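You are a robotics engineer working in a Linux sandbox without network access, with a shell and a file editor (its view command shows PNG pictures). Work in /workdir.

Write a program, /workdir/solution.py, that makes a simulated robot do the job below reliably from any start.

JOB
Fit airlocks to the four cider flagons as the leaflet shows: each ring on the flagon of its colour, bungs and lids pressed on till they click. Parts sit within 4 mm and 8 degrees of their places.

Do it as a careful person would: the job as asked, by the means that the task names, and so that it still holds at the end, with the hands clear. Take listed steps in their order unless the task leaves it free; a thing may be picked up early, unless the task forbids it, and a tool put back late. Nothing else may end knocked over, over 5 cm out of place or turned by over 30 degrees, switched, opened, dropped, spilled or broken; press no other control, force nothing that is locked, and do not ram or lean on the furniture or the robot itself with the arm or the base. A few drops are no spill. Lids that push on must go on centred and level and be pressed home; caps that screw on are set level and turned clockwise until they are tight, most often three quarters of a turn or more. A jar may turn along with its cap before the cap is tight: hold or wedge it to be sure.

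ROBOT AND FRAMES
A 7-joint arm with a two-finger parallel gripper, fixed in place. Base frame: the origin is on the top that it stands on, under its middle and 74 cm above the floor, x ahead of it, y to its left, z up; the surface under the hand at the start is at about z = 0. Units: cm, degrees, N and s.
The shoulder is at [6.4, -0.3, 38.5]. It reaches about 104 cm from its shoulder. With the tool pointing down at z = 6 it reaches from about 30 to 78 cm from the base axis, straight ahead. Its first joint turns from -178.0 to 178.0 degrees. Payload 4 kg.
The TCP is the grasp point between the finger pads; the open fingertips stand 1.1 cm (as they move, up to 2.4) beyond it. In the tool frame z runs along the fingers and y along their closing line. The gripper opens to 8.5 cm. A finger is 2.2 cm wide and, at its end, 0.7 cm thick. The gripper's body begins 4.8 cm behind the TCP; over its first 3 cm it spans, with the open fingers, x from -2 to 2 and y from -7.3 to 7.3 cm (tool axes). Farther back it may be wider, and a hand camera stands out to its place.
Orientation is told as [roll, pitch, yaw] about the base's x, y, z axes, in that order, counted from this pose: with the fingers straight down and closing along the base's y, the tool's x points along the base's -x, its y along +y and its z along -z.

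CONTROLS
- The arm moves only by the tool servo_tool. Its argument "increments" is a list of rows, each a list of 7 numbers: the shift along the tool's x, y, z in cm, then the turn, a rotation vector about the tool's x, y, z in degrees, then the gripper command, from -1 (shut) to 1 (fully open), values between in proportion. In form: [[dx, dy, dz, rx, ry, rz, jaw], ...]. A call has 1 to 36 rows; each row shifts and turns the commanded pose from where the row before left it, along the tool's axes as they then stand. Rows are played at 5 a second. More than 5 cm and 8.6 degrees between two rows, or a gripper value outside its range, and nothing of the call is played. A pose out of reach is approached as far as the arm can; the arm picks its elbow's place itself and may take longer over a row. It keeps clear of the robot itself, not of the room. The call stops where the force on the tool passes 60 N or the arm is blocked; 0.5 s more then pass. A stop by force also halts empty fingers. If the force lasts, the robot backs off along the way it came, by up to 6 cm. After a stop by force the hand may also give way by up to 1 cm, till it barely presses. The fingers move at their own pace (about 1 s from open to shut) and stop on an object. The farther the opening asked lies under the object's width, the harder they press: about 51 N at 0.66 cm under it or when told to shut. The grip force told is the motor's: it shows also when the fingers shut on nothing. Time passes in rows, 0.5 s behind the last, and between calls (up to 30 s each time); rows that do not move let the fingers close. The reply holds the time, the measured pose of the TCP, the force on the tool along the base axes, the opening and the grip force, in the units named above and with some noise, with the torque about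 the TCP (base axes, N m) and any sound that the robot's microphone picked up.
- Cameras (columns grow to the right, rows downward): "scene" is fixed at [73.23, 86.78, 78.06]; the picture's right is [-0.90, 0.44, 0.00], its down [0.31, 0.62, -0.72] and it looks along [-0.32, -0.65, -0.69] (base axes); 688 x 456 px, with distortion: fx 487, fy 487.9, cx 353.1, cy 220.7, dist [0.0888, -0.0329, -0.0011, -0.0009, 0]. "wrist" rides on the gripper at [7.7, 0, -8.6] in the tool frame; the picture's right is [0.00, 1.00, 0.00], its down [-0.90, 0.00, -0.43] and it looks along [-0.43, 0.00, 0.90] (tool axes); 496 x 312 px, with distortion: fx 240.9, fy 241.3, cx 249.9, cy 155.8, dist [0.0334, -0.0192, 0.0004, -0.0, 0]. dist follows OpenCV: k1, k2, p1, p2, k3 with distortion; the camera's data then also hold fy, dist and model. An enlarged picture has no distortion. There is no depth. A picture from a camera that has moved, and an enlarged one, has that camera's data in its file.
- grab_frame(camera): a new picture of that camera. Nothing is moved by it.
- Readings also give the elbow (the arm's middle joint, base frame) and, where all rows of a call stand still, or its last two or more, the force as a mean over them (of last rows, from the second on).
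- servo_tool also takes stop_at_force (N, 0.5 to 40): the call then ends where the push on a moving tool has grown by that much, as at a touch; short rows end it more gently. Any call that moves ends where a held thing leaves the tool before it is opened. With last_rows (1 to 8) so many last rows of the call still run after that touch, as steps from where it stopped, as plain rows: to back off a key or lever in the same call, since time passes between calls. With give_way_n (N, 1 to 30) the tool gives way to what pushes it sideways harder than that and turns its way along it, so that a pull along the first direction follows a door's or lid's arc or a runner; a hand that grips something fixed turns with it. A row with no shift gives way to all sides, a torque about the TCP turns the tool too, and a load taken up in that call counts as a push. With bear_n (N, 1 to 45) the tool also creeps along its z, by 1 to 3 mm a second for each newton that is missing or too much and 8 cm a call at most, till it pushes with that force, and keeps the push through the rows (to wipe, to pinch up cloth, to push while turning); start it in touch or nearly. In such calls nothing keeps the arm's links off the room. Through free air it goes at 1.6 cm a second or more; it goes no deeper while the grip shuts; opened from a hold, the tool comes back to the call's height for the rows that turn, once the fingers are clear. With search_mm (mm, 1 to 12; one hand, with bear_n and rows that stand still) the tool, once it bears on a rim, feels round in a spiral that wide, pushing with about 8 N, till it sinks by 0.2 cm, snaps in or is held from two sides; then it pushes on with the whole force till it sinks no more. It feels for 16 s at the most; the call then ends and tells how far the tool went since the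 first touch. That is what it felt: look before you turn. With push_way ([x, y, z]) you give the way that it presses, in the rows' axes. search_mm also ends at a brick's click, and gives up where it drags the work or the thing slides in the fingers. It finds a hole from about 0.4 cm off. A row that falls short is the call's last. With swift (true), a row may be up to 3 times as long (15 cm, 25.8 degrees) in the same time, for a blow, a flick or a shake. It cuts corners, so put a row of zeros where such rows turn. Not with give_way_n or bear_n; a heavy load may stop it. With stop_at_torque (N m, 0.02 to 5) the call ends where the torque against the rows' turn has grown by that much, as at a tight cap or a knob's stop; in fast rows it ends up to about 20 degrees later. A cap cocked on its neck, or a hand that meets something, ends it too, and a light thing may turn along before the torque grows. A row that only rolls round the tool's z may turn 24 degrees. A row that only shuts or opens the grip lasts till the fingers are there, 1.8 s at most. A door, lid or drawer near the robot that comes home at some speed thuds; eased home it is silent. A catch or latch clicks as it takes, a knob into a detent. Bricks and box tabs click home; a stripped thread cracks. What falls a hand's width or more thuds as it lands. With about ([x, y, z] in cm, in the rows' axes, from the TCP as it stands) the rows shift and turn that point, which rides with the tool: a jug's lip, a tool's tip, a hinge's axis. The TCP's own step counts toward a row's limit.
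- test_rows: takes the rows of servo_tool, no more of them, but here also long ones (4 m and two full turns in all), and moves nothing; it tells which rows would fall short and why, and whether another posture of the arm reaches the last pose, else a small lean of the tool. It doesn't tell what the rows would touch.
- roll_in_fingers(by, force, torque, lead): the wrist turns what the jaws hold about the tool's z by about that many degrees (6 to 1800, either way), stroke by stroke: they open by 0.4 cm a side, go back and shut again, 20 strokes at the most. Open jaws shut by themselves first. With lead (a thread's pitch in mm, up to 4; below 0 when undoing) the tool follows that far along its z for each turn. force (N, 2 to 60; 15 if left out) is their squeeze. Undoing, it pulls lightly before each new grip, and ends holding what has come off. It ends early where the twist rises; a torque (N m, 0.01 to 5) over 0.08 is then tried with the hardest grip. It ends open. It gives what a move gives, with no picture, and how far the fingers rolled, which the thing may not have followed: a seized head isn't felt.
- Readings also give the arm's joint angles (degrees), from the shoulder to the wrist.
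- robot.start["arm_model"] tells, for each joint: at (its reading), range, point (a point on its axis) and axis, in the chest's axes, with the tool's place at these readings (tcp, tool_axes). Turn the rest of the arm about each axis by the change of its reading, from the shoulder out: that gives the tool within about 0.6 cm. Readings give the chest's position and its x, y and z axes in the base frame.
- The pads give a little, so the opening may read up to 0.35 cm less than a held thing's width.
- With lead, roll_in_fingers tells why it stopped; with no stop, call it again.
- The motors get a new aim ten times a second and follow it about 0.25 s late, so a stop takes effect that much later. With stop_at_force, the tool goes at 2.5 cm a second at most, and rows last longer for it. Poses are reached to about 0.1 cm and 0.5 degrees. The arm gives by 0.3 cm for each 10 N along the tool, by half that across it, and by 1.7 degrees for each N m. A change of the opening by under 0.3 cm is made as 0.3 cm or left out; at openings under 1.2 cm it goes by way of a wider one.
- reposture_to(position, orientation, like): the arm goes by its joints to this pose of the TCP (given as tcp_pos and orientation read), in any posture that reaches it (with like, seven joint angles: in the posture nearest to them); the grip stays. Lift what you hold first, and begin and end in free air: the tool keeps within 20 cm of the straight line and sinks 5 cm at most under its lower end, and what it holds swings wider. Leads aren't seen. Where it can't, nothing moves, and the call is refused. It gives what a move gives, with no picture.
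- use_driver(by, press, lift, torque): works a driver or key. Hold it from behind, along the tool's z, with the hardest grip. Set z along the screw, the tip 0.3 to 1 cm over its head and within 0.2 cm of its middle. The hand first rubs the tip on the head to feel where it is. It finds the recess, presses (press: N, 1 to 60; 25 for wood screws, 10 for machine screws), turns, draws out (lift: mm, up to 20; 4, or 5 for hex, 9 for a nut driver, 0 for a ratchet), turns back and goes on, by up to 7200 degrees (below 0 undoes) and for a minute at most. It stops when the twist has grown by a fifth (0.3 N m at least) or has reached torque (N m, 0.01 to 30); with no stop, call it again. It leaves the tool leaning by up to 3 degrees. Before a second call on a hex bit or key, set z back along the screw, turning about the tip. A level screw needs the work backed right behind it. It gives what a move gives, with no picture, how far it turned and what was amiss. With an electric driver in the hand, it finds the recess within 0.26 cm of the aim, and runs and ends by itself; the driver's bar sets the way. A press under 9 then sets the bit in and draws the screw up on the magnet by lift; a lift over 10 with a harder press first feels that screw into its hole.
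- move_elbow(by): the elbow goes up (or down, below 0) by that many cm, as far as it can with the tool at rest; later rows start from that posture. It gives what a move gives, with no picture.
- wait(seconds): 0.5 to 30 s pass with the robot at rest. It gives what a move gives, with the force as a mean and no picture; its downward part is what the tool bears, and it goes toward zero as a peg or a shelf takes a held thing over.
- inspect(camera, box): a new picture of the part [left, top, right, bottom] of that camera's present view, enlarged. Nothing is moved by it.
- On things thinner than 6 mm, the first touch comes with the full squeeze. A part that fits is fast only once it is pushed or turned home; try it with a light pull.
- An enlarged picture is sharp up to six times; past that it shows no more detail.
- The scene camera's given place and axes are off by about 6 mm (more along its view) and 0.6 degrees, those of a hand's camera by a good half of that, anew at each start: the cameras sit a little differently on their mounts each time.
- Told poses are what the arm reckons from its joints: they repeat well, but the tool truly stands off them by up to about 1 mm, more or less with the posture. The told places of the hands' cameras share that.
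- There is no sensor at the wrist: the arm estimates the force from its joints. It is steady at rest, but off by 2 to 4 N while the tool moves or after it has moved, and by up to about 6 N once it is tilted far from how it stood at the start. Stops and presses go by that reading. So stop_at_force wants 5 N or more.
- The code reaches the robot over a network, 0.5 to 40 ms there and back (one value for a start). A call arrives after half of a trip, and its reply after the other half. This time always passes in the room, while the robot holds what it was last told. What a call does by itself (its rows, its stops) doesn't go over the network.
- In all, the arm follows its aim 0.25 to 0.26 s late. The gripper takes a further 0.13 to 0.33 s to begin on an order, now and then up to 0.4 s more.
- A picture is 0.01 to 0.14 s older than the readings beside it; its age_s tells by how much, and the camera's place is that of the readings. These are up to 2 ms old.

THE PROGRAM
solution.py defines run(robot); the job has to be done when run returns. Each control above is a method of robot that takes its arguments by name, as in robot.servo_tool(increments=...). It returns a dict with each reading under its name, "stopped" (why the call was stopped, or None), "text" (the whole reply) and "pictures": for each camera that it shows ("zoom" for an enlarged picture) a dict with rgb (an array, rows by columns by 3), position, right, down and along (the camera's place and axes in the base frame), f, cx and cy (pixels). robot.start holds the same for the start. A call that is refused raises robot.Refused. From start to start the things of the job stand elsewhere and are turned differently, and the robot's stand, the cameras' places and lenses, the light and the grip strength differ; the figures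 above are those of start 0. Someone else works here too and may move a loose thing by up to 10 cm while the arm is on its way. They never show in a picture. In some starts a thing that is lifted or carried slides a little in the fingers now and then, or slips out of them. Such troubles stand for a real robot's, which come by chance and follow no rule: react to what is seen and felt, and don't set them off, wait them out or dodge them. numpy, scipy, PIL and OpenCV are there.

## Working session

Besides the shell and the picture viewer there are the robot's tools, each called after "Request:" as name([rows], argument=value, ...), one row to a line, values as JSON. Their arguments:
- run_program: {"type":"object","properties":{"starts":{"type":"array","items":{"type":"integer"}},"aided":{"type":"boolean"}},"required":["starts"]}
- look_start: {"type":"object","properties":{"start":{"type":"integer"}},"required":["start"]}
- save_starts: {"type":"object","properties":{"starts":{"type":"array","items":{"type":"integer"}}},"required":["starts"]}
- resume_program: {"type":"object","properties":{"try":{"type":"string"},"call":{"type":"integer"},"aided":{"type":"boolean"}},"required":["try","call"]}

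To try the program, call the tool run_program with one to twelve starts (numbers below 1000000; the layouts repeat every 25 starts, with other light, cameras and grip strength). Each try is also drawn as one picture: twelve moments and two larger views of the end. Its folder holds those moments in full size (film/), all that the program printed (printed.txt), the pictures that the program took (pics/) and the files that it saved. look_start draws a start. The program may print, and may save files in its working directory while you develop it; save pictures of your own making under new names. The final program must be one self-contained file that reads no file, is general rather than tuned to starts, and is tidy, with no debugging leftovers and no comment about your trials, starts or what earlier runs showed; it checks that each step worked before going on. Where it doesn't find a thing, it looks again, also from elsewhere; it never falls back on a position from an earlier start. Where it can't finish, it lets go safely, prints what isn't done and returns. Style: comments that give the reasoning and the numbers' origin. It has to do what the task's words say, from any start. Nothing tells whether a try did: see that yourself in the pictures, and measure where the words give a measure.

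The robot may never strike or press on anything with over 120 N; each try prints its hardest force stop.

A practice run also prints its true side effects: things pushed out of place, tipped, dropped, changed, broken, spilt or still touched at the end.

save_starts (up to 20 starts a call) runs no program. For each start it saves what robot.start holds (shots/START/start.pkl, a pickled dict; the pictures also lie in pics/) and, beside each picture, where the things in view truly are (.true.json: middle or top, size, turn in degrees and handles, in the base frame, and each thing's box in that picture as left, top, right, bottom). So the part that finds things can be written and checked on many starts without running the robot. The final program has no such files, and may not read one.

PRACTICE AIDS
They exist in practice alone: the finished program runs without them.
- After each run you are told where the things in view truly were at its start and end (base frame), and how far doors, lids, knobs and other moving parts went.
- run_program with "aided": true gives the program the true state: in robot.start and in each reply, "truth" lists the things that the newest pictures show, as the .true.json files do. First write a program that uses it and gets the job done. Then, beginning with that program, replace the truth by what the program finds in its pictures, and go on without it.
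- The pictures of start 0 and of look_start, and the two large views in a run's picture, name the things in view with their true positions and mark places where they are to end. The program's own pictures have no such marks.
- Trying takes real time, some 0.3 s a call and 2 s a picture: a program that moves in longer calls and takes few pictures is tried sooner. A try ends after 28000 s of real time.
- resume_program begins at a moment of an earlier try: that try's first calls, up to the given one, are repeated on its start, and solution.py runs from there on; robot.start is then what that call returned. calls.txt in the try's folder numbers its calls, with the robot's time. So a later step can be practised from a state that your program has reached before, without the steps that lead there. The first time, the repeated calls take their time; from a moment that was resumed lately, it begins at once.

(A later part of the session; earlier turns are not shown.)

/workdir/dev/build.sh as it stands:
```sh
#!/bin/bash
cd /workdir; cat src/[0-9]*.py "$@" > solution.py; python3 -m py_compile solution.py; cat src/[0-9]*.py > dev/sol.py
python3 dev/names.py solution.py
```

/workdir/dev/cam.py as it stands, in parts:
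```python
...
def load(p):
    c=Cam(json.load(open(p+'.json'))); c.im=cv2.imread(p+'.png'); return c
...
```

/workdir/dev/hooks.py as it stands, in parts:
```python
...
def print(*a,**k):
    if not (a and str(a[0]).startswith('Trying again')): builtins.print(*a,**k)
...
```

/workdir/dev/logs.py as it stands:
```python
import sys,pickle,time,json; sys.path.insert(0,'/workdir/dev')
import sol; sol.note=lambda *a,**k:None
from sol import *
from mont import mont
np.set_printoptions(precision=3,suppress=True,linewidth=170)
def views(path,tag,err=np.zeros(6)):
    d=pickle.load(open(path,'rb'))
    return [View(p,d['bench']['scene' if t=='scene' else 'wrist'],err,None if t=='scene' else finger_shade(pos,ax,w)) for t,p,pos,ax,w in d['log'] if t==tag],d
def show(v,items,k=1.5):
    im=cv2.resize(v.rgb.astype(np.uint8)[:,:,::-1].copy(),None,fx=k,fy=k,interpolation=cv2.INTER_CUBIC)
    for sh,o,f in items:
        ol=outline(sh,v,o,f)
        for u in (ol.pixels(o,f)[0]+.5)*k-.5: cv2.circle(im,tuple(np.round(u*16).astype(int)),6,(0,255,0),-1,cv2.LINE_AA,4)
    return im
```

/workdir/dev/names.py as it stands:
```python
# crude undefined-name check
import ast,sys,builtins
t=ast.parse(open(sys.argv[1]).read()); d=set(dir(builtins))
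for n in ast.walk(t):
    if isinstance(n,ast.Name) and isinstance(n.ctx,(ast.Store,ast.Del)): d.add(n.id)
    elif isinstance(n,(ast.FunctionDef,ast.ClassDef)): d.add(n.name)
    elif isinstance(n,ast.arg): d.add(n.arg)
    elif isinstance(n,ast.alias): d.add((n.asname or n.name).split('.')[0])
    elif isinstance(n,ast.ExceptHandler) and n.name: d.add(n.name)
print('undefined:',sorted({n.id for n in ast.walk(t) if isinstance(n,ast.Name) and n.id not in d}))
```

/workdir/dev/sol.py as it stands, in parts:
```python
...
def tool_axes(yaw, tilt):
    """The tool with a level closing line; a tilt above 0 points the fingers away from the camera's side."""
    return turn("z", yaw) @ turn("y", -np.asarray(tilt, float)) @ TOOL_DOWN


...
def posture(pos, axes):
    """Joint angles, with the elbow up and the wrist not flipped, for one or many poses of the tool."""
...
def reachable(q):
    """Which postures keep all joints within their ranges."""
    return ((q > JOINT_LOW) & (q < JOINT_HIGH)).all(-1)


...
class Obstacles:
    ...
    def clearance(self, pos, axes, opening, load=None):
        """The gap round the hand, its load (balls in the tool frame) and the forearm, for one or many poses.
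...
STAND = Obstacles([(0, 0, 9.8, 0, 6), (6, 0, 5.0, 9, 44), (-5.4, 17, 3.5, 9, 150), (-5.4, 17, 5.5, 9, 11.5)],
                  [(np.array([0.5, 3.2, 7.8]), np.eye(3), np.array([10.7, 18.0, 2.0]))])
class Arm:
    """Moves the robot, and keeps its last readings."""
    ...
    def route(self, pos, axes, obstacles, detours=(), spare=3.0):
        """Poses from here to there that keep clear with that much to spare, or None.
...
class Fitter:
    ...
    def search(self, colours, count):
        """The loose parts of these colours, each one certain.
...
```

```bash
cd /workdir && cat src/5_parts.py
```

```text
# ---------------------------------------------------------------------------------------------------------
# The parts, and what is known of the whole bench
# ---------------------------------------------------------------------------------------------------------

# Scores: parts in plain sight get about 1, those in glare or shade down to 0.6, chance finds seldom more than that.
LIKELY, SURE = 0.58, 0.8
ENLARGED = 20  # pixels to the cm: wide pictures show fewer, enlarged ones more
BADGE_SLOPE = 0.36  # plain plastic shows about half of this slope, the seam and the dots two to four times it


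@dataclass(eq=False)
class Part:
    """A part as last seen: origin is the middle of its foot."""
    shape: Shape
    colour: str
    origin: np.ndarray
    axis: np.ndarray
    score: float = 0.0  # how plainly it was seen, 0 to 1
    detail: float = 0.0  # pixels to the cm in the best picture of it
    certain: bool = False  # whether it is beyond doubt that it is this part, and which way up it lies
    tries: int = 0  # how often the hand has gone for it
    span: float = 0.0  # its width between the fingers, in a hold

    def __str__(self):
        return f"{self.colour} ring" if self.shape is RING else self.shape.name

    @property
    def tilt(self):
        return angle_between(self.axis, UP)

    @property
    def upright(self):
        return self.axis[2] > 0.99

    @property
    def frame(self):
        return np.column_stack([*across(self.axis), self.axis])

    @property
    def middle(self):
        return self.origin + self.axis * self.shape.height / 2

    @property
    def ground(self):
        """The point under its middle that is level with its lowest point."""
        ends = (*self.shape.rims, (0, 0), (0, self.shape.height))
        lowest = min(z * self.axis[2] - radius * np.hypot(*self.axis[:2]) for radius, z in ends)
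        return np.r_[self.middle[:2], self.origin[2] + lowest]

    def placed(self, points):
        """Points that are told in its own frame."""
        return self.origin + points @ self.frame.T

    @property
    def marks(self):
        """Points at which its colour shows from above."""
        fallen = self.axis[2] < 0.5 and self.shape.fallen_marks
        return self.placed(circles(fallen[int(self.axis[2] < -0.5)] if fallen else self.shape.marks, 10))

    @property
    def body(self):
        """The part as an obstacle."""
        if abs(self.axis[2]) > 0.99:
            ends = [sorted(self.origin[2] + self.axis[2] * np.array(wall[1:])) for wall in self.shape.walls]
            return Obstacles([(*self.origin[:2], wall[0], *z) for wall, z in zip(self.shape.walls, ends)])
        return Obstacles([], [(self.origin + self.axis * (low + high) / 2, self.frame, np.r_[r, r, (high - low) / 2])
                              for r, low, high in self.shape.walls])

    @property
    def balls(self):
        """Balls (x, y, z, radius) that fill its walls."""
        points = circles([(r - 0.45, z) for r, low, high in self.shape.walls
                          for z in np.linspace(low + 0.45, high - 0.45, 2 + int((high - low) / 3))], 10)
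        return np.c_[self.placed(points), np.full(len(points), 0.5)]

    def moved(self, origin, axis=None):
        """The part in another pose."""
        return replace(self, origin=origin, axis=self.axis if axis is None else axis)

    def carried(self, pos, axes):
        """A part that is told in the tool frame, in the base frame."""
        return self.moved(pos + axes @ self.origin, axes @ self.axis)

    def held(self, pos, axes):
        """The inverse of carried()."""
        return self.moved((self.origin - pos) @ axes, self.axis @ axes)

    def laid(self, ground, axis):
        """The part with that axis, resting over that point."""
        return self.moved(self.origin + ground - self.moved(self.origin, axis).ground, axis)

    def flipped(self):
        """The part in the same place, with its top and its foot swapped."""
        return self.moved(self.origin + self.axis * self.shape.height, -self.axis)

    def overlaps(self, other):
        """Whether the two take up the same room, so that only one of them can be there."""
        core = np.vstack([(self.marks + self.middle) / 2, self.middle])
        return other.body.distance(core).min() < 0 or np.linalg.norm(self.middle - other.middle) < 1.9

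    def spill(self, view, others):
        """How much of its colour a picture shows just outside the part, where there should be none."""
        skin = self.placed(circles([(r + 0.7, z) for r, low, high in self.shape.walls
                                    for z in (low - 0.3, (low + high) / 2, high + 0.3)], 16))
        halo = skin[cv2.convexHull(np.float32(view.project(skin)), returnPoints=False).ravel()]
        halo = halo[~hidden(view, halo, others)]
        colour = view.colour(self.colour if self.colour in HUES else "plastic")
        return sample(colour, view.project(halo)).sum() / max(len(halo), 1)

    def shows_in(self, view, others):
        """Whether a picture should show nearly all of it."""
        rim = self.middle + circles([(self.shape.radius, 0)], 8)
        return hidden(view, np.vstack([self.marks, rim]), others).mean() < 0.15

    def badge_in(self, view, others):
        """Above 0 if an enlarged picture shows the pattern by its top, below 0 if that place is seen to be plain."""
        local = circles(self.shape.badge, 60)
        points, on_top = self.placed(local), local[0, 2] == self.shape.height
        normals = self.axis if on_top else unit(local * [1, 1, 0]) @ self.frame.T
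        seen = points[((unit(view.eye - points) * normals).sum(1) > 0.45) & ~hidden(view, points, others)]
        if len(seen) < 15:
            return 0.0
        xx, _, yy = sample(view.slopes(1.0), view.project(seen)).T
        return np.log(np.percentile(np.sqrt(xx + yy), 88) / BADGE_SLOPE)

    def sought(self, view, reach, others):
        """The part, shifted over the bench by up to reach to where its edges and its colour fit a picture best."""
        marks = self.marks[~hidden(view, self.marks)] - self.origin

        def fill(origin, shifts):
            colour = sample(view.colour(self.colour), view.shifted(origin + marks, shifts))
            return 0.2 + 0.8 * colour.sum(1) / max(len(marks), 1)

        origin, score = best_shift(self.shape, view, self.origin, self.frame, reach, others, fill)
        score *= (1 - self.moved(origin).spill(view, others)) / self.shape.plainness
        return replace(self, origin=origin, score=score, detail=view.scale(self.middle))


def measure(part, view, others, ways, pivot, spread, shape=None, squash=np.eye(3)):
    """A part's pose fitted to an enlarged picture, and the share of its outline that was found there.

    It may shift along the three ways, and turn at the pivot about the last of them and about the line square to
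    that and to its axis; spread tells how far for each of these five. The first two shifts and the first turn
    are searched that far, the rest is only refined. squash is what a grip does to a soft part.
    """
    shape, side = shape or part.shape, unit(np.cross(ways[2], part.axis) + 1e-6 * ways[0])

    def pose(x):
        turned = rotation(x[3] * ways[2] + x[4] * side)
        return pivot + x[:3] @ ways + turned @ (part.origin - pivot), squash @ turned @ part.frame

    def refined(x, rounds):
        for reaches in rounds:  # what is hidden is worked out anew in between
            edges = outline(shape, view, *pose(x), others)
            if len(edges.points) < 20:
                return 0.0, x
            x, (share,) = fit_edges([edges], lambda x: [pose(x)], x, spread, reaches)
        return share, x

    searched = []
    for angle in 3.0 * np.arange(-(spread[3] // 3), spread[3] // 3 + 1):
        origin, frame = pose(np.array([0, 0, 0, angle, 0]))
        found, score = best_shift(shape, view, origin, frame, spread[0], others, ways=ways[:2])
        searched.append((score, np.r_[ways @ (found - origin), angle, 0]))
    # A round thing's many edges lie close together and a fit can catch on the wrong ones, so it is begun from the
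    # best finds and from where the part is expected. Of fits that are about as good, the one nearest that wins.
    starts = [x for _, x in sorted(searched, key=lambda f: -f[0])[:4]]
    starts += [np.r_[shift, 0, 0, 0] for shift in 0.13 * np.array([(0, 0), (1, 0), (-1, 0), (0, 1), (0, -1)])]
    fits = [refined(x, ((11, 7, 4.5), (3, 2, 2))) for x in starts] + [refined(x, ((4, 3), (2, 2))) for x in starts[:5]]
    share, x = max(fits, key=lambda f: f[0] - 0.1 * np.linalg.norm(f[1] / np.maximum(spread, 0.3)))
    origin, frame = pose(x)
    return part.moved(origin, unit(frame[:, 2])), share


def directions(tilts, step):
    """Axes at these angles from upright, about step degrees apart all round."""
    counts = [max(round(360 * np.sin(np.radians(tilt)) / step), 1) for tilt in tilts]
    return [axis for tilt, count in zip(tilts, counts)
            for axis in turn("z", np.arange(count) * 360 / count) @ turn("y", tilt) @ UP]


def sitting(home, view, others, anyhow):
    """A part that should be at home on a flagon, as an enlarged picture shows it, and the share of its outline found.

    With `anyhow`, it is also sought in the poses in which it can stick: proud of its seat, and cocked by up to 30.
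    """
    shape, guesses = home.shape, []
    edges = shape.mouth if shape is BELL else shape
    rises = np.arange(0, min(shape.entry - shape.seat, 2.4) + 0.5, 0.55)
    for rise, axis in product(rises, directions((0, 10, 20, 30), 11)) if anyhow else ():
        guess = home.moved(home.origin + rise * UP, axis)
        origin, score = best_shift(edges, view, guess.origin, guess.frame, 0.6, others)
        guesses.append((score, guess.moved(origin)))
    fits = []
    for seen in [home] + [guess for _, guess in sorted(guesses, key=lambda g: -g[0])[:4]]:
        for ways, spread in (([0, 1, 2], (0.7, 0.7, 0.4, 0.01, 0.01)), ([0, 2, 1], (0.2, 0.2, 0.2, 2.9, 2.9))):
            seen, share = measure(seen, view, others, np.eye(3)[ways], seen.middle, spread, edges)
        # Of many poses one fits by chance, so those far from home count for a little less.
        fits.append((seen, share - 0.04 * np.linalg.norm(seen.middle - home.middle) - 0.002 * seen.tilt))
    return max(fits, key=lambda f: f[1])


def recognise(part, wide, close, others, known):
    """How a part lies, whichever way that is, from wide and enlarged pictures from two sides.

    Its score is then the share of its outline that the enlarged pictures show. It is none of the known parts.
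    """
    shape = part.shape

    def tried(ground, axis, reach):
        found = part.laid(ground, axis).sought(wide[0], reach, others)
        if any(np.linalg.norm(found.middle - other.middle) < 1.5 for other in known):
            return replace(found, origin=part.laid(ground, axis).origin, score=0.0)
        return replace(found, score=found.score + sum(found.sought(view, 0.4, others).score for view in wide[1:]))

    def refined(guess):
        """A part that can rest at this tilt is kept at it; any other leans on something, at a tilt of its own."""
        rests = min(abs(guess.tilt - tilt) for tilt in shape.tilts) < 1
        side = across(guess.axis)[0]
        nods = [0] if rests else [0, -7, 7]
        guess = max((tried(guess.ground, turn("z", by) @ rotation(nod * side) @ guess.axis, 0.5)
                     for by, nod in product((0, -4, 4, -8, 8), nods)), key=lambda p: p.score)

        def poses(x):
            axis = turn("z", x[3]) @ rotation(x[4] * side) @ guess.axis
            origin, frame = guess.laid(guess.ground + x[:3], axis).origin, swing(guess.axis, axis) @ guess.frame
            return [(origin, frame), (origin + x[5:], frame)][:len(close)]

        # The arm's errors differ from one side to the other, so the second picture may be off by a mm or two.
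        spread = (0.4, 0.4, 0.5 if part.ground[2] > 1 else 0.001, 4, 0.2 if rests else 4, *[0.1] * 3)
        first = best_shift(shape, close[0], guess.origin, guess.frame, 0.5, others)[0]
        second = best_shift(shape, close[-1], first, guess.frame, 0.3, others)[0]
        fits = []
        for x, coarse in ((np.zeros(8), (11, 7, 4)), (np.r_[first - guess.origin, 0, 0, second - first], (5, 3))):
            for reaches in (coarse, (3, 2, 2)):
                edges = [outline(shape, view, *pose, others) for view, pose in zip(close, poses(x))]
                x, shares = fit_edges(edges, poses, x, spread, reaches)
            fits.append((np.mean(shares), *poses(x)[0]))
        share, origin, frame = max(fits, key=lambda f: f[0])
        return replace(guess, origin=origin, axis=frame[:, 2], score=share - (0 if rests else 0.06))

    leaning = [tilt for tilt in range(15, max(shape.tilts), 20) if min(abs(tilt - t) for t in shape.tilts) > 5]
    guesses = []
    for tilts, count in [([tilt], 3) for tilt in shape.tilts] + [(leaning, 4)]:
        guesses += sorted((tried(part.ground, axis, 1.8) for axis in directions(tilts, 18)),
                          key=lambda p: -p.score)[:count]
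    best = max(map(refined, guesses), key=lambda p: p.score)
    if shape.badge:
        both = (best, refined(best.flipped()))
        note('rec',[(round(q.tilt),round(float(q.score),2),[round(float(q.badge_in(v,others)),1) for v in close]) for q in both])
        # The picture from above counts most: in a slanted one, other edges get into the badge's place.
        best = max(both, key=lambda p: p.score + sum(w * p.badge_in(v, others) for w, v in zip((0.3, 0.08), close)))
    return replace(best, detail=2 * ENLARGED, certain=True)


def spot(view, known, fixtures, missing):
    """The parts in a picture, other than the known ones: each patch of a part's colour is tried for that part.

    For the colours in `missing`, poorer finds count too, and so do those on top of the tray or the block.
    """
    scale = view.focal[0] / view.eye[2]
    seeds = []
    for shape in PARTS:
        for colour in shape.colours:
            blur = (0.7 if shape is RING else 0.5) * shape.radius * scale  # enough to fill a ring's hole
            patch = cv2.GaussianBlur(view.colour(colour), (0, 0), blur)
            peaks = (patch > 0.15) & (patch >= cv2.dilate(patch, np.ones((int(2 * scale) | 1,) * 2)))
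            labels, count = ndimage.label(peaks)
            seeds += [(shape, colour, np.array(p[::-1]))
                      for p in ndimage.center_of_mass(peaks, labels, range(1, count + 1))]
    found = []
    for shape, colour, pixel in seeds:
        ray = view.rays(pixel)[0]
        if ray[2] > -0.45:
            continue
        line = view.eye + ray * (np.arange(0.3, 22, 0.4)[:, None] - view.eye[2]) / ray[2]
        if any(part.body.distance(line).min() < 0.3 for part in known):
            continue
        level = 0.0
        if hidden(view, line[2:3], fixtures)[0]:
            level = line[fixtures.distance(line) < 0, 2].max(initial=0.0) + 0.2
            if colour not in missing or not BLOCK_TOP - 0.3 < level < TRAY[2] + 0.3:
                continue
        tries = []
        for axis in directions(shape.tilts, 20):
            part = Part(shape, colour, np.zeros(3), UP).laid(level * UP, axis)
            middle = part.marks.mean(0)
            part = part.moved(part.origin + view.on_level(pixel, middle[2])[0] - middle)
            tries.append(part.sought(view, 0.9 * shape.radius, fixtures))
            tries[-1].score *= 1.0 if part.upright else 0.9  # of many tries, one fits by chance
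            if tries[0].score > SURE or len(tries) > 8 and max(t.score for t in tries) < 0.13:
                break
        best = max(tries, key=lambda t: t.score)
        if abs(best.axis[2]) < 0.5 and best.score > 0.25:
            tries = [best.laid(best.ground, axis) for axis in turn("z", range(-12, 13, 4)) @ best.axis]
            best = max((t.sought(view, 0.5, fixtures) for t in tries), key=lambda t: t.score)
            best.score *= 0.9
        found.append(best)
    parts = []
    for part in sorted(found, key=lambda p: -p.score):
        rivals = sum((p.body for p in parts), Obstacles())
        # Half of an upright part is enough to know it by; but a piece of anything fits one of the other poses.
        shown = (hidden(view, part.marks, fixtures + rivals).mean() < 0.5
                 and (part.upright or part.colour in missing or part.shows_in(view, fixtures)))
        free = fixtures.distance(part.middle) > 0 and not any(part.overlaps(p) for p in parts + known)
        enough = 0.6 * LIKELY if part.colour in missing else LIKELY
        if part.score > enough and shown and free and np.linalg.norm(part.middle - SHOULDER) < ARM_REACH:
            parts.append(part)
    return parts


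@dataclass(eq=False)
class Flagon:
    """A flagon with the colour of its band, and the parts that are on it and checked."""
    colour: str
    place: np.ndarray
    fitted: list = field(default_factory=list)
    doubts: int = 0  # how often its mouth has seemed blocked since a part was last fitted to it


class Bench:
    """Where things are. The loose parts are kept up to date from every wide picture."""

    def __init__(self, middle, bearing, leaflet, block):
        self.flagons = [Flagon("", place) for place in row_places(middle, bearing)]
        self.leaflet, self.block = leaflet, block  # each a place and a bearing
        self.loose = []
        self.dismissed = []  # finds that a close look showed to be no parts
        self.felt = Obstacles()  # where the fingers met something that the pictures didn't show

    @property
    def row(self):
        """The tray's middle and axes."""
        places = np.array([f.place for f in self.flagons])
        return places.mean(0), turn("z", np.degrees(np.arctan2(*(places[3] - places[0])[1::-1])))

    def fixtures(self, without=None):
        """All that isn't loose; of one flagon the neck and what is fitted to it may be left out."""
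        middle, axes = self.row
        foot, facing = self.leaflet[0], turn("z", self.leaflet[1])
        boxes = [*((middle + tray * UP / 2, axes, tray * [1, 1, 0.5]) for tray in (TRAY, TRAY_FOOT)),
                 (self.block[0] + BLOCK_TOP * UP / 2, turn("z", self.block[1]), np.array([6.1, 6.1, BLOCK_TOP / 2])),
                 (foot + facing @ [0, -7.8, 13.0], facing @ turn("x", -60), np.array([21.3, 15.4, 0.5])),
                 (foot + facing @ [0, -10, 0], facing, np.array([21.3, 10, 0.3])),  # the leaflet's base
                 (foot + facing @ [0, -36, 50], facing, np.array([200, 10, 150]))]  # the wall, a little behind that
        solid = STAND + Obstacles([], boxes)
        for flagon in self.flagons:
            steps = [(FLAGON_RADIUS, 9.0), (3.6, 9.8)] + ([] if flagon is without else [(2.6, 10.3), (1.9, NECK_TOP)])
            solid += Obstacles([(*flagon.place[:2], radius, 0, top) for radius, top in steps])
            solid = sum((part.body for part in flagon.fitted if flagon is not without), solid)
        return solid

    def obstacles(self, part=None, flagon=None):
        """Everything but one loose part and the top of one flagon: that given, or else that on which the part sits."""
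        if part and not flagon:
            flagon = next((f for f in self.flagons if np.hypot(*(f.place - part.middle)[:2]) < 2.5), None)
        return sum((p.body for p in self.loose if p is not part), self.fixtures(flagon) + self.felt)

    def free_places(self):
        """Places on the bench with room for the hand all round, at an easy reach; the best come first."""
        middle, axes = self.row
        places = middle + np.column_stack(grid(np.arange(-44, 45, 4.0), np.arange(-16, 25, 4.0), [0])) @ axes.T
        room = np.minimum(self.obstacles().distance(places + 2 * UP), self.fixtures().distance(places + 9 * UP) - 3)
        merit = np.minimum(room, 13) - 0.2 * np.abs(np.linalg.norm(places, axis=1) - 50)
        chosen = []
        for i in np.argsort(-merit):
            if room[i] > 6 and all(np.linalg.norm(places[i] - place) > 15 for place in chosen):
                chosen.append(places[i])
        return chosen

    def airspace(self):
        """What to keep 3 cm clear of on the way. Parts get moved, so a cup may stand anywhere; over it 1.6 will do."""
        return self.fixtures() + Obstacles([(0, 0, 200, 0, CUP.height - 1.4)])

    def update(self, view, missing=()):
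        """Checks the loose parts against a wide picture: those that have gone are struck off, new ones are added."""
        doubted = []
        for part in self.loose:
            others = self.obstacles(part)
            detail = view.scale(part.middle) * max(unit(view.eye - part.middle)[2], 0)
            if detail > min(0.5 * part.detail, 5) and part.shows_in(view, others):
                again = part.sought(view, 0.8, others)
                # What an enlarged picture has shown is given up only if hardly anything of it is left.
                if again.score < (0.5 * LIKELY if part.detail > ENLARGED else SURE):
                    doubted.append((part, again))
                if again.score > LIKELY and again.detail > 0.9 * part.detail:
                    part.origin, part.score, part.detail = again.origin, again.score, again.detail
        known = [p for p in self.loose if all(p is not part for part, _ in doubted)]
        new = spot(view, known + self.dismissed, self.fixtures(), missing)
        for part, again in doubted:
            rivals = [p for p in new if p.overlaps(part) or hidden(view, part.marks, p.body).mean() > 0.5]
            likely = again.score > 0.7 * LIKELY or part.colour in missing and again.score > 0.5 * LIKELY
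            if likely and all(again.score > p.score - 0.08 for p in rivals):
                known.append(part)
                new = [p for p in new if p not in rivals]
        self.loose = known + new
```

```bash
cd /workdir && ls runs | tail -12; ls -d runs/02*; tail -5 runs/021*/printed.txt 2>/dev/null | cut -c1-1200; cat dev/hooks.py
```

```text
019_start106
019_start107
019_start111
019_start75
020_start103
020_start105
020_start106
020_start110
020_start112
020_start75
021_start105
022_start105
runs/020_start103
runs/020_start105
runs/020_start106
runs/020_start110
runs/020_start112
runs/020_start75
runs/021_start105
runs/022_start105
[ 18.64 -13.84  12.54] [[-0.11, -0.99, 0.07], [-0.86, 0.13, 0.5], [-0.5, -0.0, -0.87]] [-36.4, 49.9, 48.6, 134.0, -51.8, 58.8, 32.5] [-70.17  40.45  -0.   132.68 -23.12  36.31  -5.03]
[-0.38  0.   -0.92] 142.5 1.1900905692667827 [-32.98  55.92  -0.   136.16  -9.53  10.49   5.2 ] 0.0936286449432373 ['stopped', 'text', 'every row is in reach', 'pictures'] every row is in reach


import pickle,time,traceback
np.set_printoptions(precision=2,suppress=True,linewidth=200)
LOG=[]; OUT=open('dev.txt','w'); FIT=[]; DATA=[]; TRUTH=[]
SKIP=('t','tcp_pos','orientation','ft_force','mean force','wrist_torque','grip_width','finger_force','joint angles','elbow','chest position','chest axes')
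import builtins
def print(*a,**k):
    if not (a and str(a[0]).startswith('Trying again')): builtins.print(*a,**k)
def note(*a,data=None,text=None):
    if a[0]=='examine' and TRUTH and TRUTH[-1][1]:
        m=data[1].middle; x=min(TRUTH[-1][1],key=lambda x:np.linalg.norm(x['centre']-m))
        a+=('TRUE',x['name'].split()[-1],round(float(np.linalg.norm(x['centre']-m)),2),x['tilt'])
    a=[round(float(x),2) if isinstance(x,(float,np.floating)) else (x[:70] if isinstance(x,str) else x) for x in a]
    if text: a.append([l[:330] for l in text.split('\n') if l.split(':')[0] not in SKIP and 'joints allow' not in l and not l.startswith('truth')])
    print(f"[{FIT[0].arm.reply['t']:.0f}|{len(LOG)}]" if FIT else '',*a,file=OUT,flush=True)
    if data: DATA.append((a[0],len(LOG),[(p.shape.name,p.colour,p.origin.copy(),p.axis.copy()) for p in data]))
_wrap=Eyes.wrap
def _logged(self,picture):
    import sys
    fr=sys._getframe(2)
    p=dict(picture); p['rgb']=np.asarray(p['rgb'],np.uint8)
    LOG.append((fr.f_code.co_name,p,self.arm.pos,self.arm.axes,self.arm.width)); return _wrap(self,picture)
Eyes.wrap=_logged
class Spy:
    def __init__(s,r): s.r=r
    def __getattr__(s,n):
        f=getattr(s.r,n)
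        if n not in('grab_frame','inspect'): return f
        def g(**k):
            o=f(**k); TRUTH.append((len(LOG)+1,o.get('truth'))); return o
        return g
_str=Arm.straighten
def _s(self,o): note('STRAIGHTEN',self.aim[0],self.pos,text=self.reply['text']); return _str(self,o)
Arm.straighten=_s
_read=Arm.read
def _r(self,reply):
    o=_read(self,reply)
    for l in reply.get('text','').split('\n'):
        if l.startswith('heard') and 'snap' not in l and FIT: note('HEARD',l,self.pos)
    if FIT and reply.get('stopped') and ('60' in str(reply['stopped']) or 'block' in str(reply['stopped'])): note('STOP',str(reply['stopped']),self.pos,self.force,[f.name for f in traceback.extract_stack()[-6:-1]])
    return o
Arm.read=_r
_init=Fitter.__init__
def _i(self,r): _init(self,r); FIT.append(self)
Fitter.__init__=_i
_survey=Fitter.survey
def _sv(self):
    _survey(self); b=self.bench
    note('survey',self.eyes.error,[(x.colour,x.place[:2].round(1).tolist()) for x in b.flagons],[sum(p.shape is s for p in b.loose) for s in PARTS],[(str(p),p.middle.round(1).tolist(),round(float(p.score),2)) for p in b.loose if p.axis[2]<.9])
Fitter.survey=_sv
_run=run
def run(robot):
    t=time.time()
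    try: _run(Spy(robot))
    except Exception: print(traceback.format_exc(),file=OUT); print('CRASH')
    f=FIT[0]; FL=f.bench.flagons if f.bench else []; note("real",time.time()-t,"cpu",time.process_time(),[len(x.fitted) for x in FL])
    pickle.dump(dict(log=LOG,data=DATA,truth=TRUTH,bench=f.eyes.bench,error=f.eyes.error,necks=[x.place for x in FL]),open('log.pkl','wb'))
```

```bash
cd /workdir && cat runs/022_start105/printed.txt | cut -c1-1500; grep -n "falls short\|less room\|get at\|plan lid\|grip" runs/020_start105/dev.txt | tail -50 | cut -c1-220
```

```text
 [19.46 -7.88  2.16] [-63.98  61.97  -0.   139.04 -74.21  16.86  43.8 ] 0.8405159049725363
would fall short: row 3, 4 (row 3: the arm would meet the robot's body; short by 0.4 cm and 0.0 degrees; no clear posture reaches the last pose from here; it does with the tool turned by [-9.0, 11.0, 5.0] degrees about the base axes)
['t: 938.9', 'tcp_pos: [19.16, -9.45, 5.05]', 'orientation: [-0.2, -30.1, 82.6]', 'grip_width: 4.89', 'finger_force: 0.1', 'joint angles: [-39.2, 61.8, 36.2, 139.3, -73.2, 49.1, 48.1]', 'elbow: [34.51, -24.09, 58.02]', "out of reach, approached as far as the arm can: row 18 (row 18: the arm would meet the robot's body; short by 0.3 cm and 0.0 degrees)", "joints allow a turn about the tool's z of: [150.0, -280.0]"]
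t: 940.7
tcp_pos: [19.19, -9.53, 5.03]
orientation: [-0.2, -30.1, 82.6]
ft_force: [1.3, 0.6, -0.4]
wrist_torque: [0.08, 0.23, 0.02]
grip_width: 4.89
finger_force: 0.1
joint angles: [-62.6, 55.4, 4.8, 138.4, -57.4, 23.0, 28.5]
elbow: [21.51, -31.01, 62.31]
out of reach, approached as far as the arm can: row 1
chest position: [0.01, -0.01, 38.48]
chest axes: [[1.0, 0.0, 0.0], [0.0, 1.0, 0.0], [0.0, 0.0, 1.0]]
103:[736|87] grip None [ 0.  0. -1.] [ 0.06 -0.03  0.01] 2.07 17.5 [ 1.  -0.7 -0.4]
110:[772|92] grip None [ 0.  0. -1.] [-0.02  0.03 -0.06] 2.07 20.9 [-0.3 -0.8 -0.5]
117:[811|97] grip None [-0.26  0.   -0.97] [-0.08  0.01 -0.09] 2.13 20.2 [0.2 0.7 1.3]
124:[847|102] grip None [-0.13  0.   -0.99] [ 0.03 -0.1  -0.11] 2.13 21.3 [ 0.1 -1.   1.2]
129:[869|105] plan lid [49.2  -8.77  0.65] 0.0 0.94 0.81
131:[886|107] grip None [ 0.  0. -1.] [ 0.03 -0.12 -0.09] 4.05 18.9 [-0.1  0.2  1.5]
139:[917|112] plan lid [19.35 -7.81  0.65] 0.0 0.92 14.22
141:[943|114] TROUBLE the arm falls short of the lid [ 18.46 -15.13  14.79] []
142:[943|114] plan lid [ 37.76 -26.61   0.65] 0.0 0.9 1.59
144:[959|116] grip None [-0.13  0.   -0.99] [-0.01  0.01 -0.02] 4.08 16.9 [ 1.  -0.6  0.4]
151:[995|120] plan lid [ 35.67 -35.79   0.65] 0.0 0.83 1.67
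153:[1013|122] grip None [ 0.  0. -1.] [-0.1  -0.04  0.09] 4.05 18.5 [ 0.1 -0.7  0.3]
161:[1047|127] plan lid [37.7  -2.3  19.22] 19.67 1.0 1.41
163:[1065|129] grip None [ 0.  0. -1.] [ 0.05 -0.08 -0.  ] 4.05 17.7 [-0.6 -0.8  1. ]
171:[1096|134] plan lid [44.77  4.86 19.16] 21.37 1.0 1.53
173:[1116|136] grip None [ 0.13  0.   -0.99] [ 0.05 -0.03  0.08] 4.08 17.6 [ 1.4 -0.7  0.6]
181:[1147|141] plan lid [19.5  -7.56  0.65] 0.0 0.92 16.94
183:[1175|143] TROUBLE the arm falls short of the lid [ 18.6  -14.94  14.29] []
184:[1175|143] plan lid [37.68 -2.25 19.24] 15.89 1.0 1.44
186:[1195|145] grip None [ 0.  0. -1.] [ 0.05 -0.07 -0.05] 4.08 20.5 [-0.3 -0.3  1.3]
195:[1226|150] plan lid [44.61  4.75 19.27] 19.78 1.0 1.42
197:[1246|152] grip None [ 0.  0. -1.] [ 0.11  0.12 -0.05] 4.08 16.7 [-0.2 -0.4  1.6]
204:[1283|156] plan lid [19.5  -7.55  0.65] 0.0 0.92 17.82
206:[1306|158] TROUBLE the arm falls short of the lid [ 18.45 -15.15  14.86] []
207:[1306|158] plan lid [37.18 -2.04 19.27] 15.7 1.0 2.0
209:[1326|160] grip None [-0.13  0.   -0.99] [-0.02  0.08  0.02] 4.11 18.9 [-0.4 -0.3 -0.3]
217:[1361|164] plan lid [19.49 -7.51  0.65] 0.0 0.92 16.49
219:[1383|166] TROUBLE the arm falls short of the lid [ 18.48 -14.96  14.66] []
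220:[1383|166] plan lid [19.51 -7.51  0.65] 0.01 0.92 18.99
222:[1404|168] TROUBLE there is less room round the lid than it seemed [22.31  2.91 12.37] []
223:[1404|168] plan lid [19.37 -8.12  0.65] 0.0 0.92 20.92
226:[1412|170] TROUBLE there is less room round the lid than it seemed [19.52 -6.9  12.05] []
227:[1412|170] plan lid [19.44 -7.72  0.65] 0.0 0.92 inf
229:[1412|170] TROUBLE the fingers can't get at the lid [19.52 -6.9  12.05] []
232:[1451|174] plan lid [19.28 -8.07  0.66] 0.24 0.86 20.12
234:[1459|176] TROUBLE there is less room round the lid than it seemed [19.29 -8.7  12.54] []
235:[1459|176] plan lid [19.49 -7.57  0.66] 0.23 0.86 16.12
237:[1473|178] TROUBLE the arm falls short of the lid [ 18.53 -14.92  14.6 ] []
238:[1473|178] plan lid [19.5  -7.54  0.66] 0.23 0.86 21.77
240:[1494|180] TROUBLE there is less room round the lid than it seemed [22.34  3.03 12.43] []
241:[1494|180] plan lid [19.38 -8.1   0.66] 0.23 0.86 inf
243:[1494|180] TROUBLE the fingers can't get at the lid [22.34  3.03 12.43] []
246:[1516|184] plan lid [19.49 -7.57  0.65] 0.0 0.93 17.69
248:[1534|186] TROUBLE the arm falls short of the lid [ 18.51 -15.07  14.77] []
249:[1534|186] plan lid [19.5  -7.58  0.65] 0.0 0.93 19.5
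251:[1554|188] TROUBLE there is less room round the lid than it seemed [22.35  2.85 12.46] []
252:[1554|188] plan lid [19.38 -8.13  0.65] 0.01 0.93 21.39
255:[1572|190] grip None [ 0.87  0.   -0.5 ] [ 0.09  0.07 -0.09] 4.05 19.4 [ 0.1 -1.2  0.3]
264:[1617|195] plan lid [50.42 11.13 19.18] 20.54 1.0 1.94
266:[1638|197] grip None [ 0.  0. -1.] [ 0.01 -0.06  0.  ] 4.05 17.0 [-0.2 -0.1 -0.3]
```

```bash
cd /workdir && cat > dev/probe.py <<'EOF'


def rows_to(arm,poses):
    rows=[]; pos,axes=arm.aim
    for g,ga in poses:
        rows.append([*map(float,axes.T@(g-pos)),*map(float,Rotation.from_matrix(axes.T@ga).as_rotvec(degrees=True)),2*arm.opening/8.5-1]); pos,axes=g,ga
    return rows
def run(robot):
    import pickle
    arm=Arm(robot); arm.opening=arm.width; rng=np.random.default_rng(0); out=[]
    while len(out)<700:
        pos=np.array([rng.uniform(4,27),rng.uniform(-28,30),rng.uniform(2,5)]); axes=tool_axes(rng.uniform(0,360),rng.uniform(-65,50))
        if not reachable(posture(pos,axes)): continue
        c=STAND.clearance(pos,axes,arm.width)
        if not 0<c<5: continue
        back=pos-axes[:,2]*10
        if not reachable(posture(back,axes)): continue
        way=arm.route(back,axes,STAND)
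        if not way: continue
        way=way[::-1][::max(2,len(way)//12)][::-1]+[(pos-axes[:,2]*k,axes) for k in (6,3,0)]
        try: t=robot.test_rows(increments=rows_to(arm,way))['text']
        except robot.Refused as e: t='REF '+str(e)
        out.append((pos,axes,c,len(way),t))
    pickle.dump(out,open('probe.pkl','wb'))
EOF
dev/build.sh dev/probe.py
```

```text
undefined: ['note']
```

Request:
resume_program(try="020_start105", call=406)

```text
start 105: the program ran to its end; ended at 944 s after 700 calls; force stops 0; side effects: none; picture: runs/023_start105/film.png
truly, at the start (base frame, cm): neck ring middle [43.0, -14.9, 0.6], turned 125.0 degrees; airlock cup middle [84.6, 3.5, 3.9], turned -156.0 degrees; float bell middle [28.9, 16.9, 1.7], turned -14.0 degrees; neck ring middle [21.4, -17.5, 0.6], turned 176.0 degrees; airlock cup middle [54.3, -0.8, 3.9], turned 55.0 degrees; float bell middle [53.9, 20.4, 1.7], turned -56.0 degrees; neck ring middle [17.4, 2.9, 0.6], turned -87.0 degrees; airlock cup middle [75.9, 25.7, 1.7], turned 134.0 degrees; float bell middle [47.8, -20.4, 1.7], turned -51.0 degrees; neck ring middle [14.1, -29.8, 0.6], turned 28.0 degrees; airlock cup middle [60.5, -5.3, 3.9], turned -152.0 degrees; float bell middle [43.3, -5.9, 1.7], turned 152.0 degrees; rubber bung middle [58.2, 31.9, 1.5], turned -145.0 degrees; airlock lid middle [19.6, -7.8, 0.7], turned 66.0 degrees; rubber bung middle [48.2, 31.2, 1.5], turned 103.0 degrees; airlock lid middle [49.3, -8.9, 0.7], turned 176.0 degrees
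truly, at the end (base frame, cm): neck ring middle [51.0, 11.4, 11.0], turned 148.0 degrees; airlock cup middle [51.0, 11.4, 15.1], turned -81.0 degrees; float bell middle [30.9, -8.6, 16.3], turned -59.0 degrees; neck ring middle [44.4, 4.7, 11.0], turned -144.0 degrees; airlock cup middle [37.7, -1.9, 15.1], turned 77.0 degrees; float bell middle [50.8, 11.4, 16.3], turned -110.0 degrees; neck ring middle [37.6, -1.9, 11.0], turned -109.0 degrees; airlock cup middle [44.3, 4.8, 15.1], turned 147.0 degrees; float bell middle [37.7, -1.8, 16.3], turned -42.0 degrees; neck ring middle [31.1, -8.5, 11.0], turned 88.0 degrees; airlock cup middle [31.0, -8.6, 15.1], turned -151.0 degrees; float bell middle [44.1, 4.7, 16.3], turned -176.0 degrees; rubber bung middle [44.3, 4.7, 12.4], turned -163.0 degrees; airlock lid middle [19.6, -7.8, 0.7], turned 66.0 degrees; rubber bung middle [31.0, -8.6, 12.4], turned 67.0 degrees; airlock lid middle [37.9, -2.3, 19.3], turned 171.0 degrees
```

```bash
cd /workdir && cat > /tmp/pr.py <<'EOF'
import sys,pickle,re; sys.path.insert(0,'dev')
import sol; from sol import *
from collections import Counter
np.set_printoptions(precision=1,suppress=True,linewidth=200)
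D=pickle.load(open('runs/023_start105/probe.pkl','rb'))
print(Counter(re.sub(r'[-\d\.]+','',t)[:150].replace(', ','') for *_,t in D).most_common(12))
R=[]
for pos,axes,c,n,t in D:
    m=re.match(r'would fall short: row ([\d, ]+)',t)
    rows=[int(x) for x in m.group(1).split(',') if x.strip()] if m else []
    last=n in rows; 
    s=re.search(r'short by ([\d\.]+) cm',t)
    R.append((pos,axes,c,STAND.clearance(pos,axes,8.5),last,'body' in t,rows,n,t))
for lo in np.arange(0,5,.5):
    a=[r for r in R if lo<=r[2]<lo+.5]; print('own',lo,len(a),sum(r[4] for r in a))
for lo in np.arange(-2,5,.5):
    a=[r for r in R if lo<=r[3]<lo+.5]; print('open',lo,len(a),sum(r[4] for r in a))
for r in sorted([r for r in R if r[4]],key=lambda r:-r[3])[:25]: print(r[0],r[1][:,2],r[1][:,0],round(r[2],1),round(r[3],1),posture(r[0],r[1]),r[7],r[8][18:150])
EOF
python3 /tmp/pr.py
```

```text
[('every row is in reach', 684), ("would fall short: row  (row : the arm would meet the robot's body; short by  cm and  degrees; no clear posture reaches the last pose from here; it doe", 9), ("would fall short: row  (row : the arm would meet the robot's body; short by  cm and  degrees; no clear posture reaches the last pose from here; it d", 5), ("would fall short: row  (row : the arm would meet the robot's body; short by  cm and  degrees; another posture of the arm reaches the last pose)", 2)]
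own 0.0 56 13
own 0.5 64 2
own 1.0 72 1
own 1.5 81 0
own 2.0 85 0
own 2.5 82 0
own 3.0 73 0
own 3.5 69 0
own 4.0 52 0
own 4.5 66 0
open -2.0 0 0
open -1.5 2 1
open -1.0 17 5
open -0.5 28 7
open 0.0 45 0
open 0.5 61 0
open 1.0 76 3
open 1.5 74 0
open 2.0 94 0
open 2.5 82 0
open 3.0 70 0
open 3.5 61 0
open 4.0 44 0
open 4.5 46 0
[ 8.9 22.1  3.9] [-0.1 -0.5 -0.9] [ 0.2  0.8 -0.5] 0.1 1.4 [ 80.1  56.7   0.  117.5  -2.9  37.   -0.6] 17 row 17 (row 17: the arm would meet the robot's body; short by 0.5 cm and 0.0 degrees; no clear posture reaches the last pose from he
[12.1 23.8  4.3] [-0.1 -0.1 -1. ] [-0.9 -0.4  0.2] 0.6 1.0 [ 67.5  49.2   0.  138.   86.7  -6.5  49.7] 16 row 16 (row 16: the arm would meet the robot's body; short by 0.9 cm and 0.0 degrees; no clear posture reaches the last pose from he
[ 9.6 21.8  4.7] [-0.2 -0.6 -0.8] [ 0.2  0.8 -0.6] 0.5 1.0 [ 77.5  58.1   0.  113.5  -3.2  44.7  -0.8] 17 row 16, 17 (row 16: the arm would meet the robot's body; short by 1.4 cm and 0.0 degrees; another posture of the arm reaches the las
[17.1 20.6  3.7] [-0.1 -0.4 -0.9] [ 0.2  0.9 -0.4] 0.1 -0.1 [ 67.7  53.5   0.  123.8  10.3  26.    1.2] 16 row 16 (row 16: the arm would meet the robot's body; short by 0.6 cm and 0.0 degrees; no clear posture reaches the last pose from he
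[19.1 17.   4. ] [ 0.  -0.3 -0.9] [-0.1  0.9 -0.3] 1.0 -0.1 [ 66.4  51.7   0.  135.3  48.   13.1 -16.6] 16 row 16 (row 16: the arm would meet the robot's body; short by 0.4 cm and 0.0 degrees; no clear posture reaches the last pose from he
[20.  22.   3.3] [ 0.4 -0.3 -0.9] [-0.6  0.6 -0.5] 0.3 -0.2 [ 85.6  57.    0.  128.4  61.   26.9  -9.5] 16 row 15, 16 (row 15: the arm would meet the robot's body; short by 2.6 cm and 0.0 degrees; no clear posture reaches the last pose fro
[14.1 25.6  4.2] [-0.1  0.  -1. ] [ 1.  -0.2 -0.1] 0.1 -0.2 [  63.3   49.3    0.   138.8   52.7  -10.  -128.4] 16 row 16 (row 16: the arm would meet the robot's body; short by 1.5 cm and 0.0 degrees; no clear posture reaches the last pose from he
[ 7.6 29.5  2.8] [-0.5  0.2 -0.8] [ 0.8 -0.3 -0.5] 0.2 -0.3 [  54.2   60.     0.   131.7   89.6  -31.  -158.1] 17 row 16, 17 (row 16: the arm would meet the robot's body; short by 1.5 cm and 0.0 degrees; no clear posture reaches the last pose fro
[  8.4 -25.3   4.1] [-0.6 -0.6 -0.5] [-0.4 -0.4  0.8] 0.4 -0.4 [-19.1  79.7  -0.  137.9 -87.1 -48.4 -46.8] 17 row 15, 16, 17 (row 15: the arm would meet the robot's body; short by 1.0 cm and 0.0 degrees; another posture of the arm reaches the
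[14.8 21.   3.9] [-0.5  0.4 -0.8] [ 0.6 -0.5 -0.6] 0.2 -0.5 [  19.6   64.3    0.   139.8   86.7  -32.9 -139.4] 16 row 16 (row 16: the arm would meet the robot's body; short by 1.0 cm and 0.0 degrees; no clear posture reaches the last pose from he
[14.6 27.6  2.2] [-0.  0. -1.] [ 0.8 -0.6 -0.1] 0.4 -0.5 [  69.4   52.4    0.   136.7   17.6  -10.6 -123.8] 16 row 16 (row 16: the arm would meet the robot's body; short by 2.3 cm and 0.0 degrees; no clear posture reaches the last pose from he
[18.2 23.3  4.5] [ 0.1 -0.1 -1. ] [-0.6  0.8 -0.2] 0.6 -0.5 [ 71.1  48.6   0.  136.   82.4   7.6 -29.5] 17 row 17 (row 17: the arm would meet the robot's body; short by 1.4 cm and 0.0 degrees; no clear posture reaches the last pose from he
[18.1 17.3  3.6] [ 0.  -0.6 -0.8] [-0.   0.8 -0.6] 0.2 -0.9 [ 71.8  60.    0.  117.2  17.7  40.    1.4] 17 row 16, 17 (row 16: the arm would meet the robot's body; short by 1.0 cm and 0.0 degrees; no clear posture reaches the last pose fro
[18.  -7.5  4.2] [-0.   0.7 -0.7] [ 0.  -0.7 -0.7] 0.1 -0.9 [-67.8  65.1  -0.  125.2 -26.   37.5   6.2] 8 row 7, 8 (row 7: the arm would meet the robot's body; short by 1.1 cm and 0.0 degrees; no clear posture reaches the last pose from h
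[ 9.9 28.2  3.3] [ 0.1  0.  -1. ] [0.9 0.3 0.1] 0.1 -1.0 [ 89.4  51.1   0.  139.6 -27.5 -14.6 -43.8] 16 row 16 (row 16: the arm would meet the robot's body; short by 2.0 cm and 0.0 degrees; no clear posture reaches the last pose from he
[17.8 15.4  3.6] [-0.  -0.4 -0.9] [ 0.1  0.9 -0.4] 0.2 -1.1 [ 65.4  53.8   0.  133.2  29.5  16.5  -8.9] 16 row 15, 16 (row 15: the arm would meet the robot's body; short by 0.8 cm and 0.0 degrees; no clear posture reaches the last pose fro
```

```bash
cd /workdir && cat dev/replay.py dev/truth.py; cat dev/t_plan.py | head -50; ls shots | tr '\n' ' '
```

```text
import sys; sys.path.insert(0,'/workdir/dev')
from logs import *
from truth import truth
def setup(run,s):
    d=pickle.load(open(f'runs/{run}_start{s}/log.pkl','rb'))
    st=pickle.load(open(f'shots/{s%25}/start.pkl','rb')); v=View(st['pictures']['scene'],bench_colour(st['pictures']['scene']['rgb']))
    o,b,sc=find_row(v); L=find_leaflet(v,o,b); B=find_block(v,o,b)
    bench=Bench(o,L[1],L[:2],B[:2])
    for fl,p in zip(bench.flagons,d['necks']): fl.place=p
    vs=[(t,View(p,d['bench']['wrist'],d['error'],finger_shade(pos,ax,w))) for t,p,pos,ax,w in d['log']]
    return d,bench,vs
if __name__=='__main__':
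    d,bench,vs=setup(sys.argv[1],int(sys.argv[2]))
    print([(k,c,t,y) for k,c,t,y in truth(int(sys.argv[2])) if t>5])
    for i,(t,v) in enumerate(vs,1):
        if 'dist' not in v.picture: continue
        before=list(bench.loose); bench.update(v)
        gone=[p for p in before if p not in bench.loose]; new=[p for p in bench.loose if p not in before]
        f=lambda p:f"{p} {p.middle[:2].round().astype(int)} z{p.axis[2]:.0f} s{p.score:.2f}"
        if gone or (new and i>14) or any(p.axis[2]<.9 for p in new): print(i,t,'GONE',[f(p)+f" now {p.sought(v,.8,bench.obstacles(p)).score:.2f} px{v.project(p.middle).round()}" for p in gone],'NEW',[f(p) for p in new if i>14 or p.axis[2]<.9])
import json,glob,numpy as np
KIND={'neck ring':'ring','rubber bung':'bung','airlock cup':'cup','float bell':'bell','airlock lid':'lid'}
def truth(s):
    out={}
    for f in glob.glob(f'/workdir/shots/{s%25}/pics/*.true.json'):
        for t in json.load(open(f))['things']:
            if t['name'] in KIND: out[(KIND[t['name']],*t['centre'])]=t
    return [(k[0],np.array(k[1:]),t['tilt'],t['yaw']) for k,t in out.items()]
import sys; sys.path.insert(0,'/workdir/dev')
from logs import *
import types
SH={p.name:p for p in PARTS}
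def make(s):
    bench,parts=pickle.load(open(f'dev/bench{s}.pkl','rb'))
    f=Fitter.__new__(Fitter); f.bench=bench; f.arm=Arm.__new__(Arm); f.arm.pos=np.array([45.,10,30]); f.arm.axes=tool_axes(180,0)
    P=[]
    for n,c,t in parts:
        sh=SH[n]; a=UP if t<5 else turn('z',50)[:,0]
        P.append(Part(sh,'red',c-a*sh.height/2 if t>5 else c*[1,1,0],a))
    return f,P
def stage(f,sh,P):
    k=PARTS.index(sh)
    for fl in f.bench.flagons: fl.fitted=[Part(x,'',fl.place+x.seat*UP,UP) for x in PARTS[:k+1]]
    f.bench.loose=[p for p in P if PARTS.index(p.shape)>=k]
def plan(f,p,fl):
    keep=fl.fitted; fl.fitted=keep[:-1]
    c,h,r=f.direct(p,[fl]); tag='direct'
    if h is None:
        c,h,r=best_grasp(p,f.bench.obstacles(p),f.now,lambda h:0); tag='detour' if h else 'NONE'
    fl.fitted=keep
    return tag,c,h,r
if __name__=='__main__':
  rng=np.random.default_rng(int(sys.argv[1]))
  for s in map(int,sys.argv[2:]):
    f,P=make(s); out=[]; t=time.time()
    for p in P:
        stage(f,p.shape,P); tag,c,h,r=plan(f,p,f.bench.flagons[rng.integers(4)])
        if c>9 or tag!='direct': out.append(f'{p.shape.name}{p.middle[:2].round()} {tag} {c:.0f}')
    print(s,round((time.time()-t)/len(P),2),out)
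    mid,ax=f.bench.row; out=[]
    for k in range(25):
        sh=PARTS[k%5]; g=rng.uniform(0.1,2); u=rng.uniform(-20,20); v=rng.choice([-1,1])*(5.6+sh.radius+g)
        p=Part(sh,'red',mid+ax@[u,v,0],UP)
        stage(f,sh,[q for q in P if np.linalg.norm((q.middle-p.middle)[:2])>q.shape.radius+sh.radius+2.5]+[p])
        if f.bench.fixtures().distance(p.middle)<sh.radius: continue
        tag,c,h,r=plan(f,p,f.bench.flagons[rng.integers(4)])
        if tag!='direct': out.append(f'{sh.name} g{g:.1f} u{u:.0f} v{v:.0f} {tag}')
    print('   near tray',out)
0 1 10 100 101 102 103 104 105 106 107 108 109 11 110 111 112 12 125 126 127 128 129 130 2 3 4 5 6 7 75 8 9 
```

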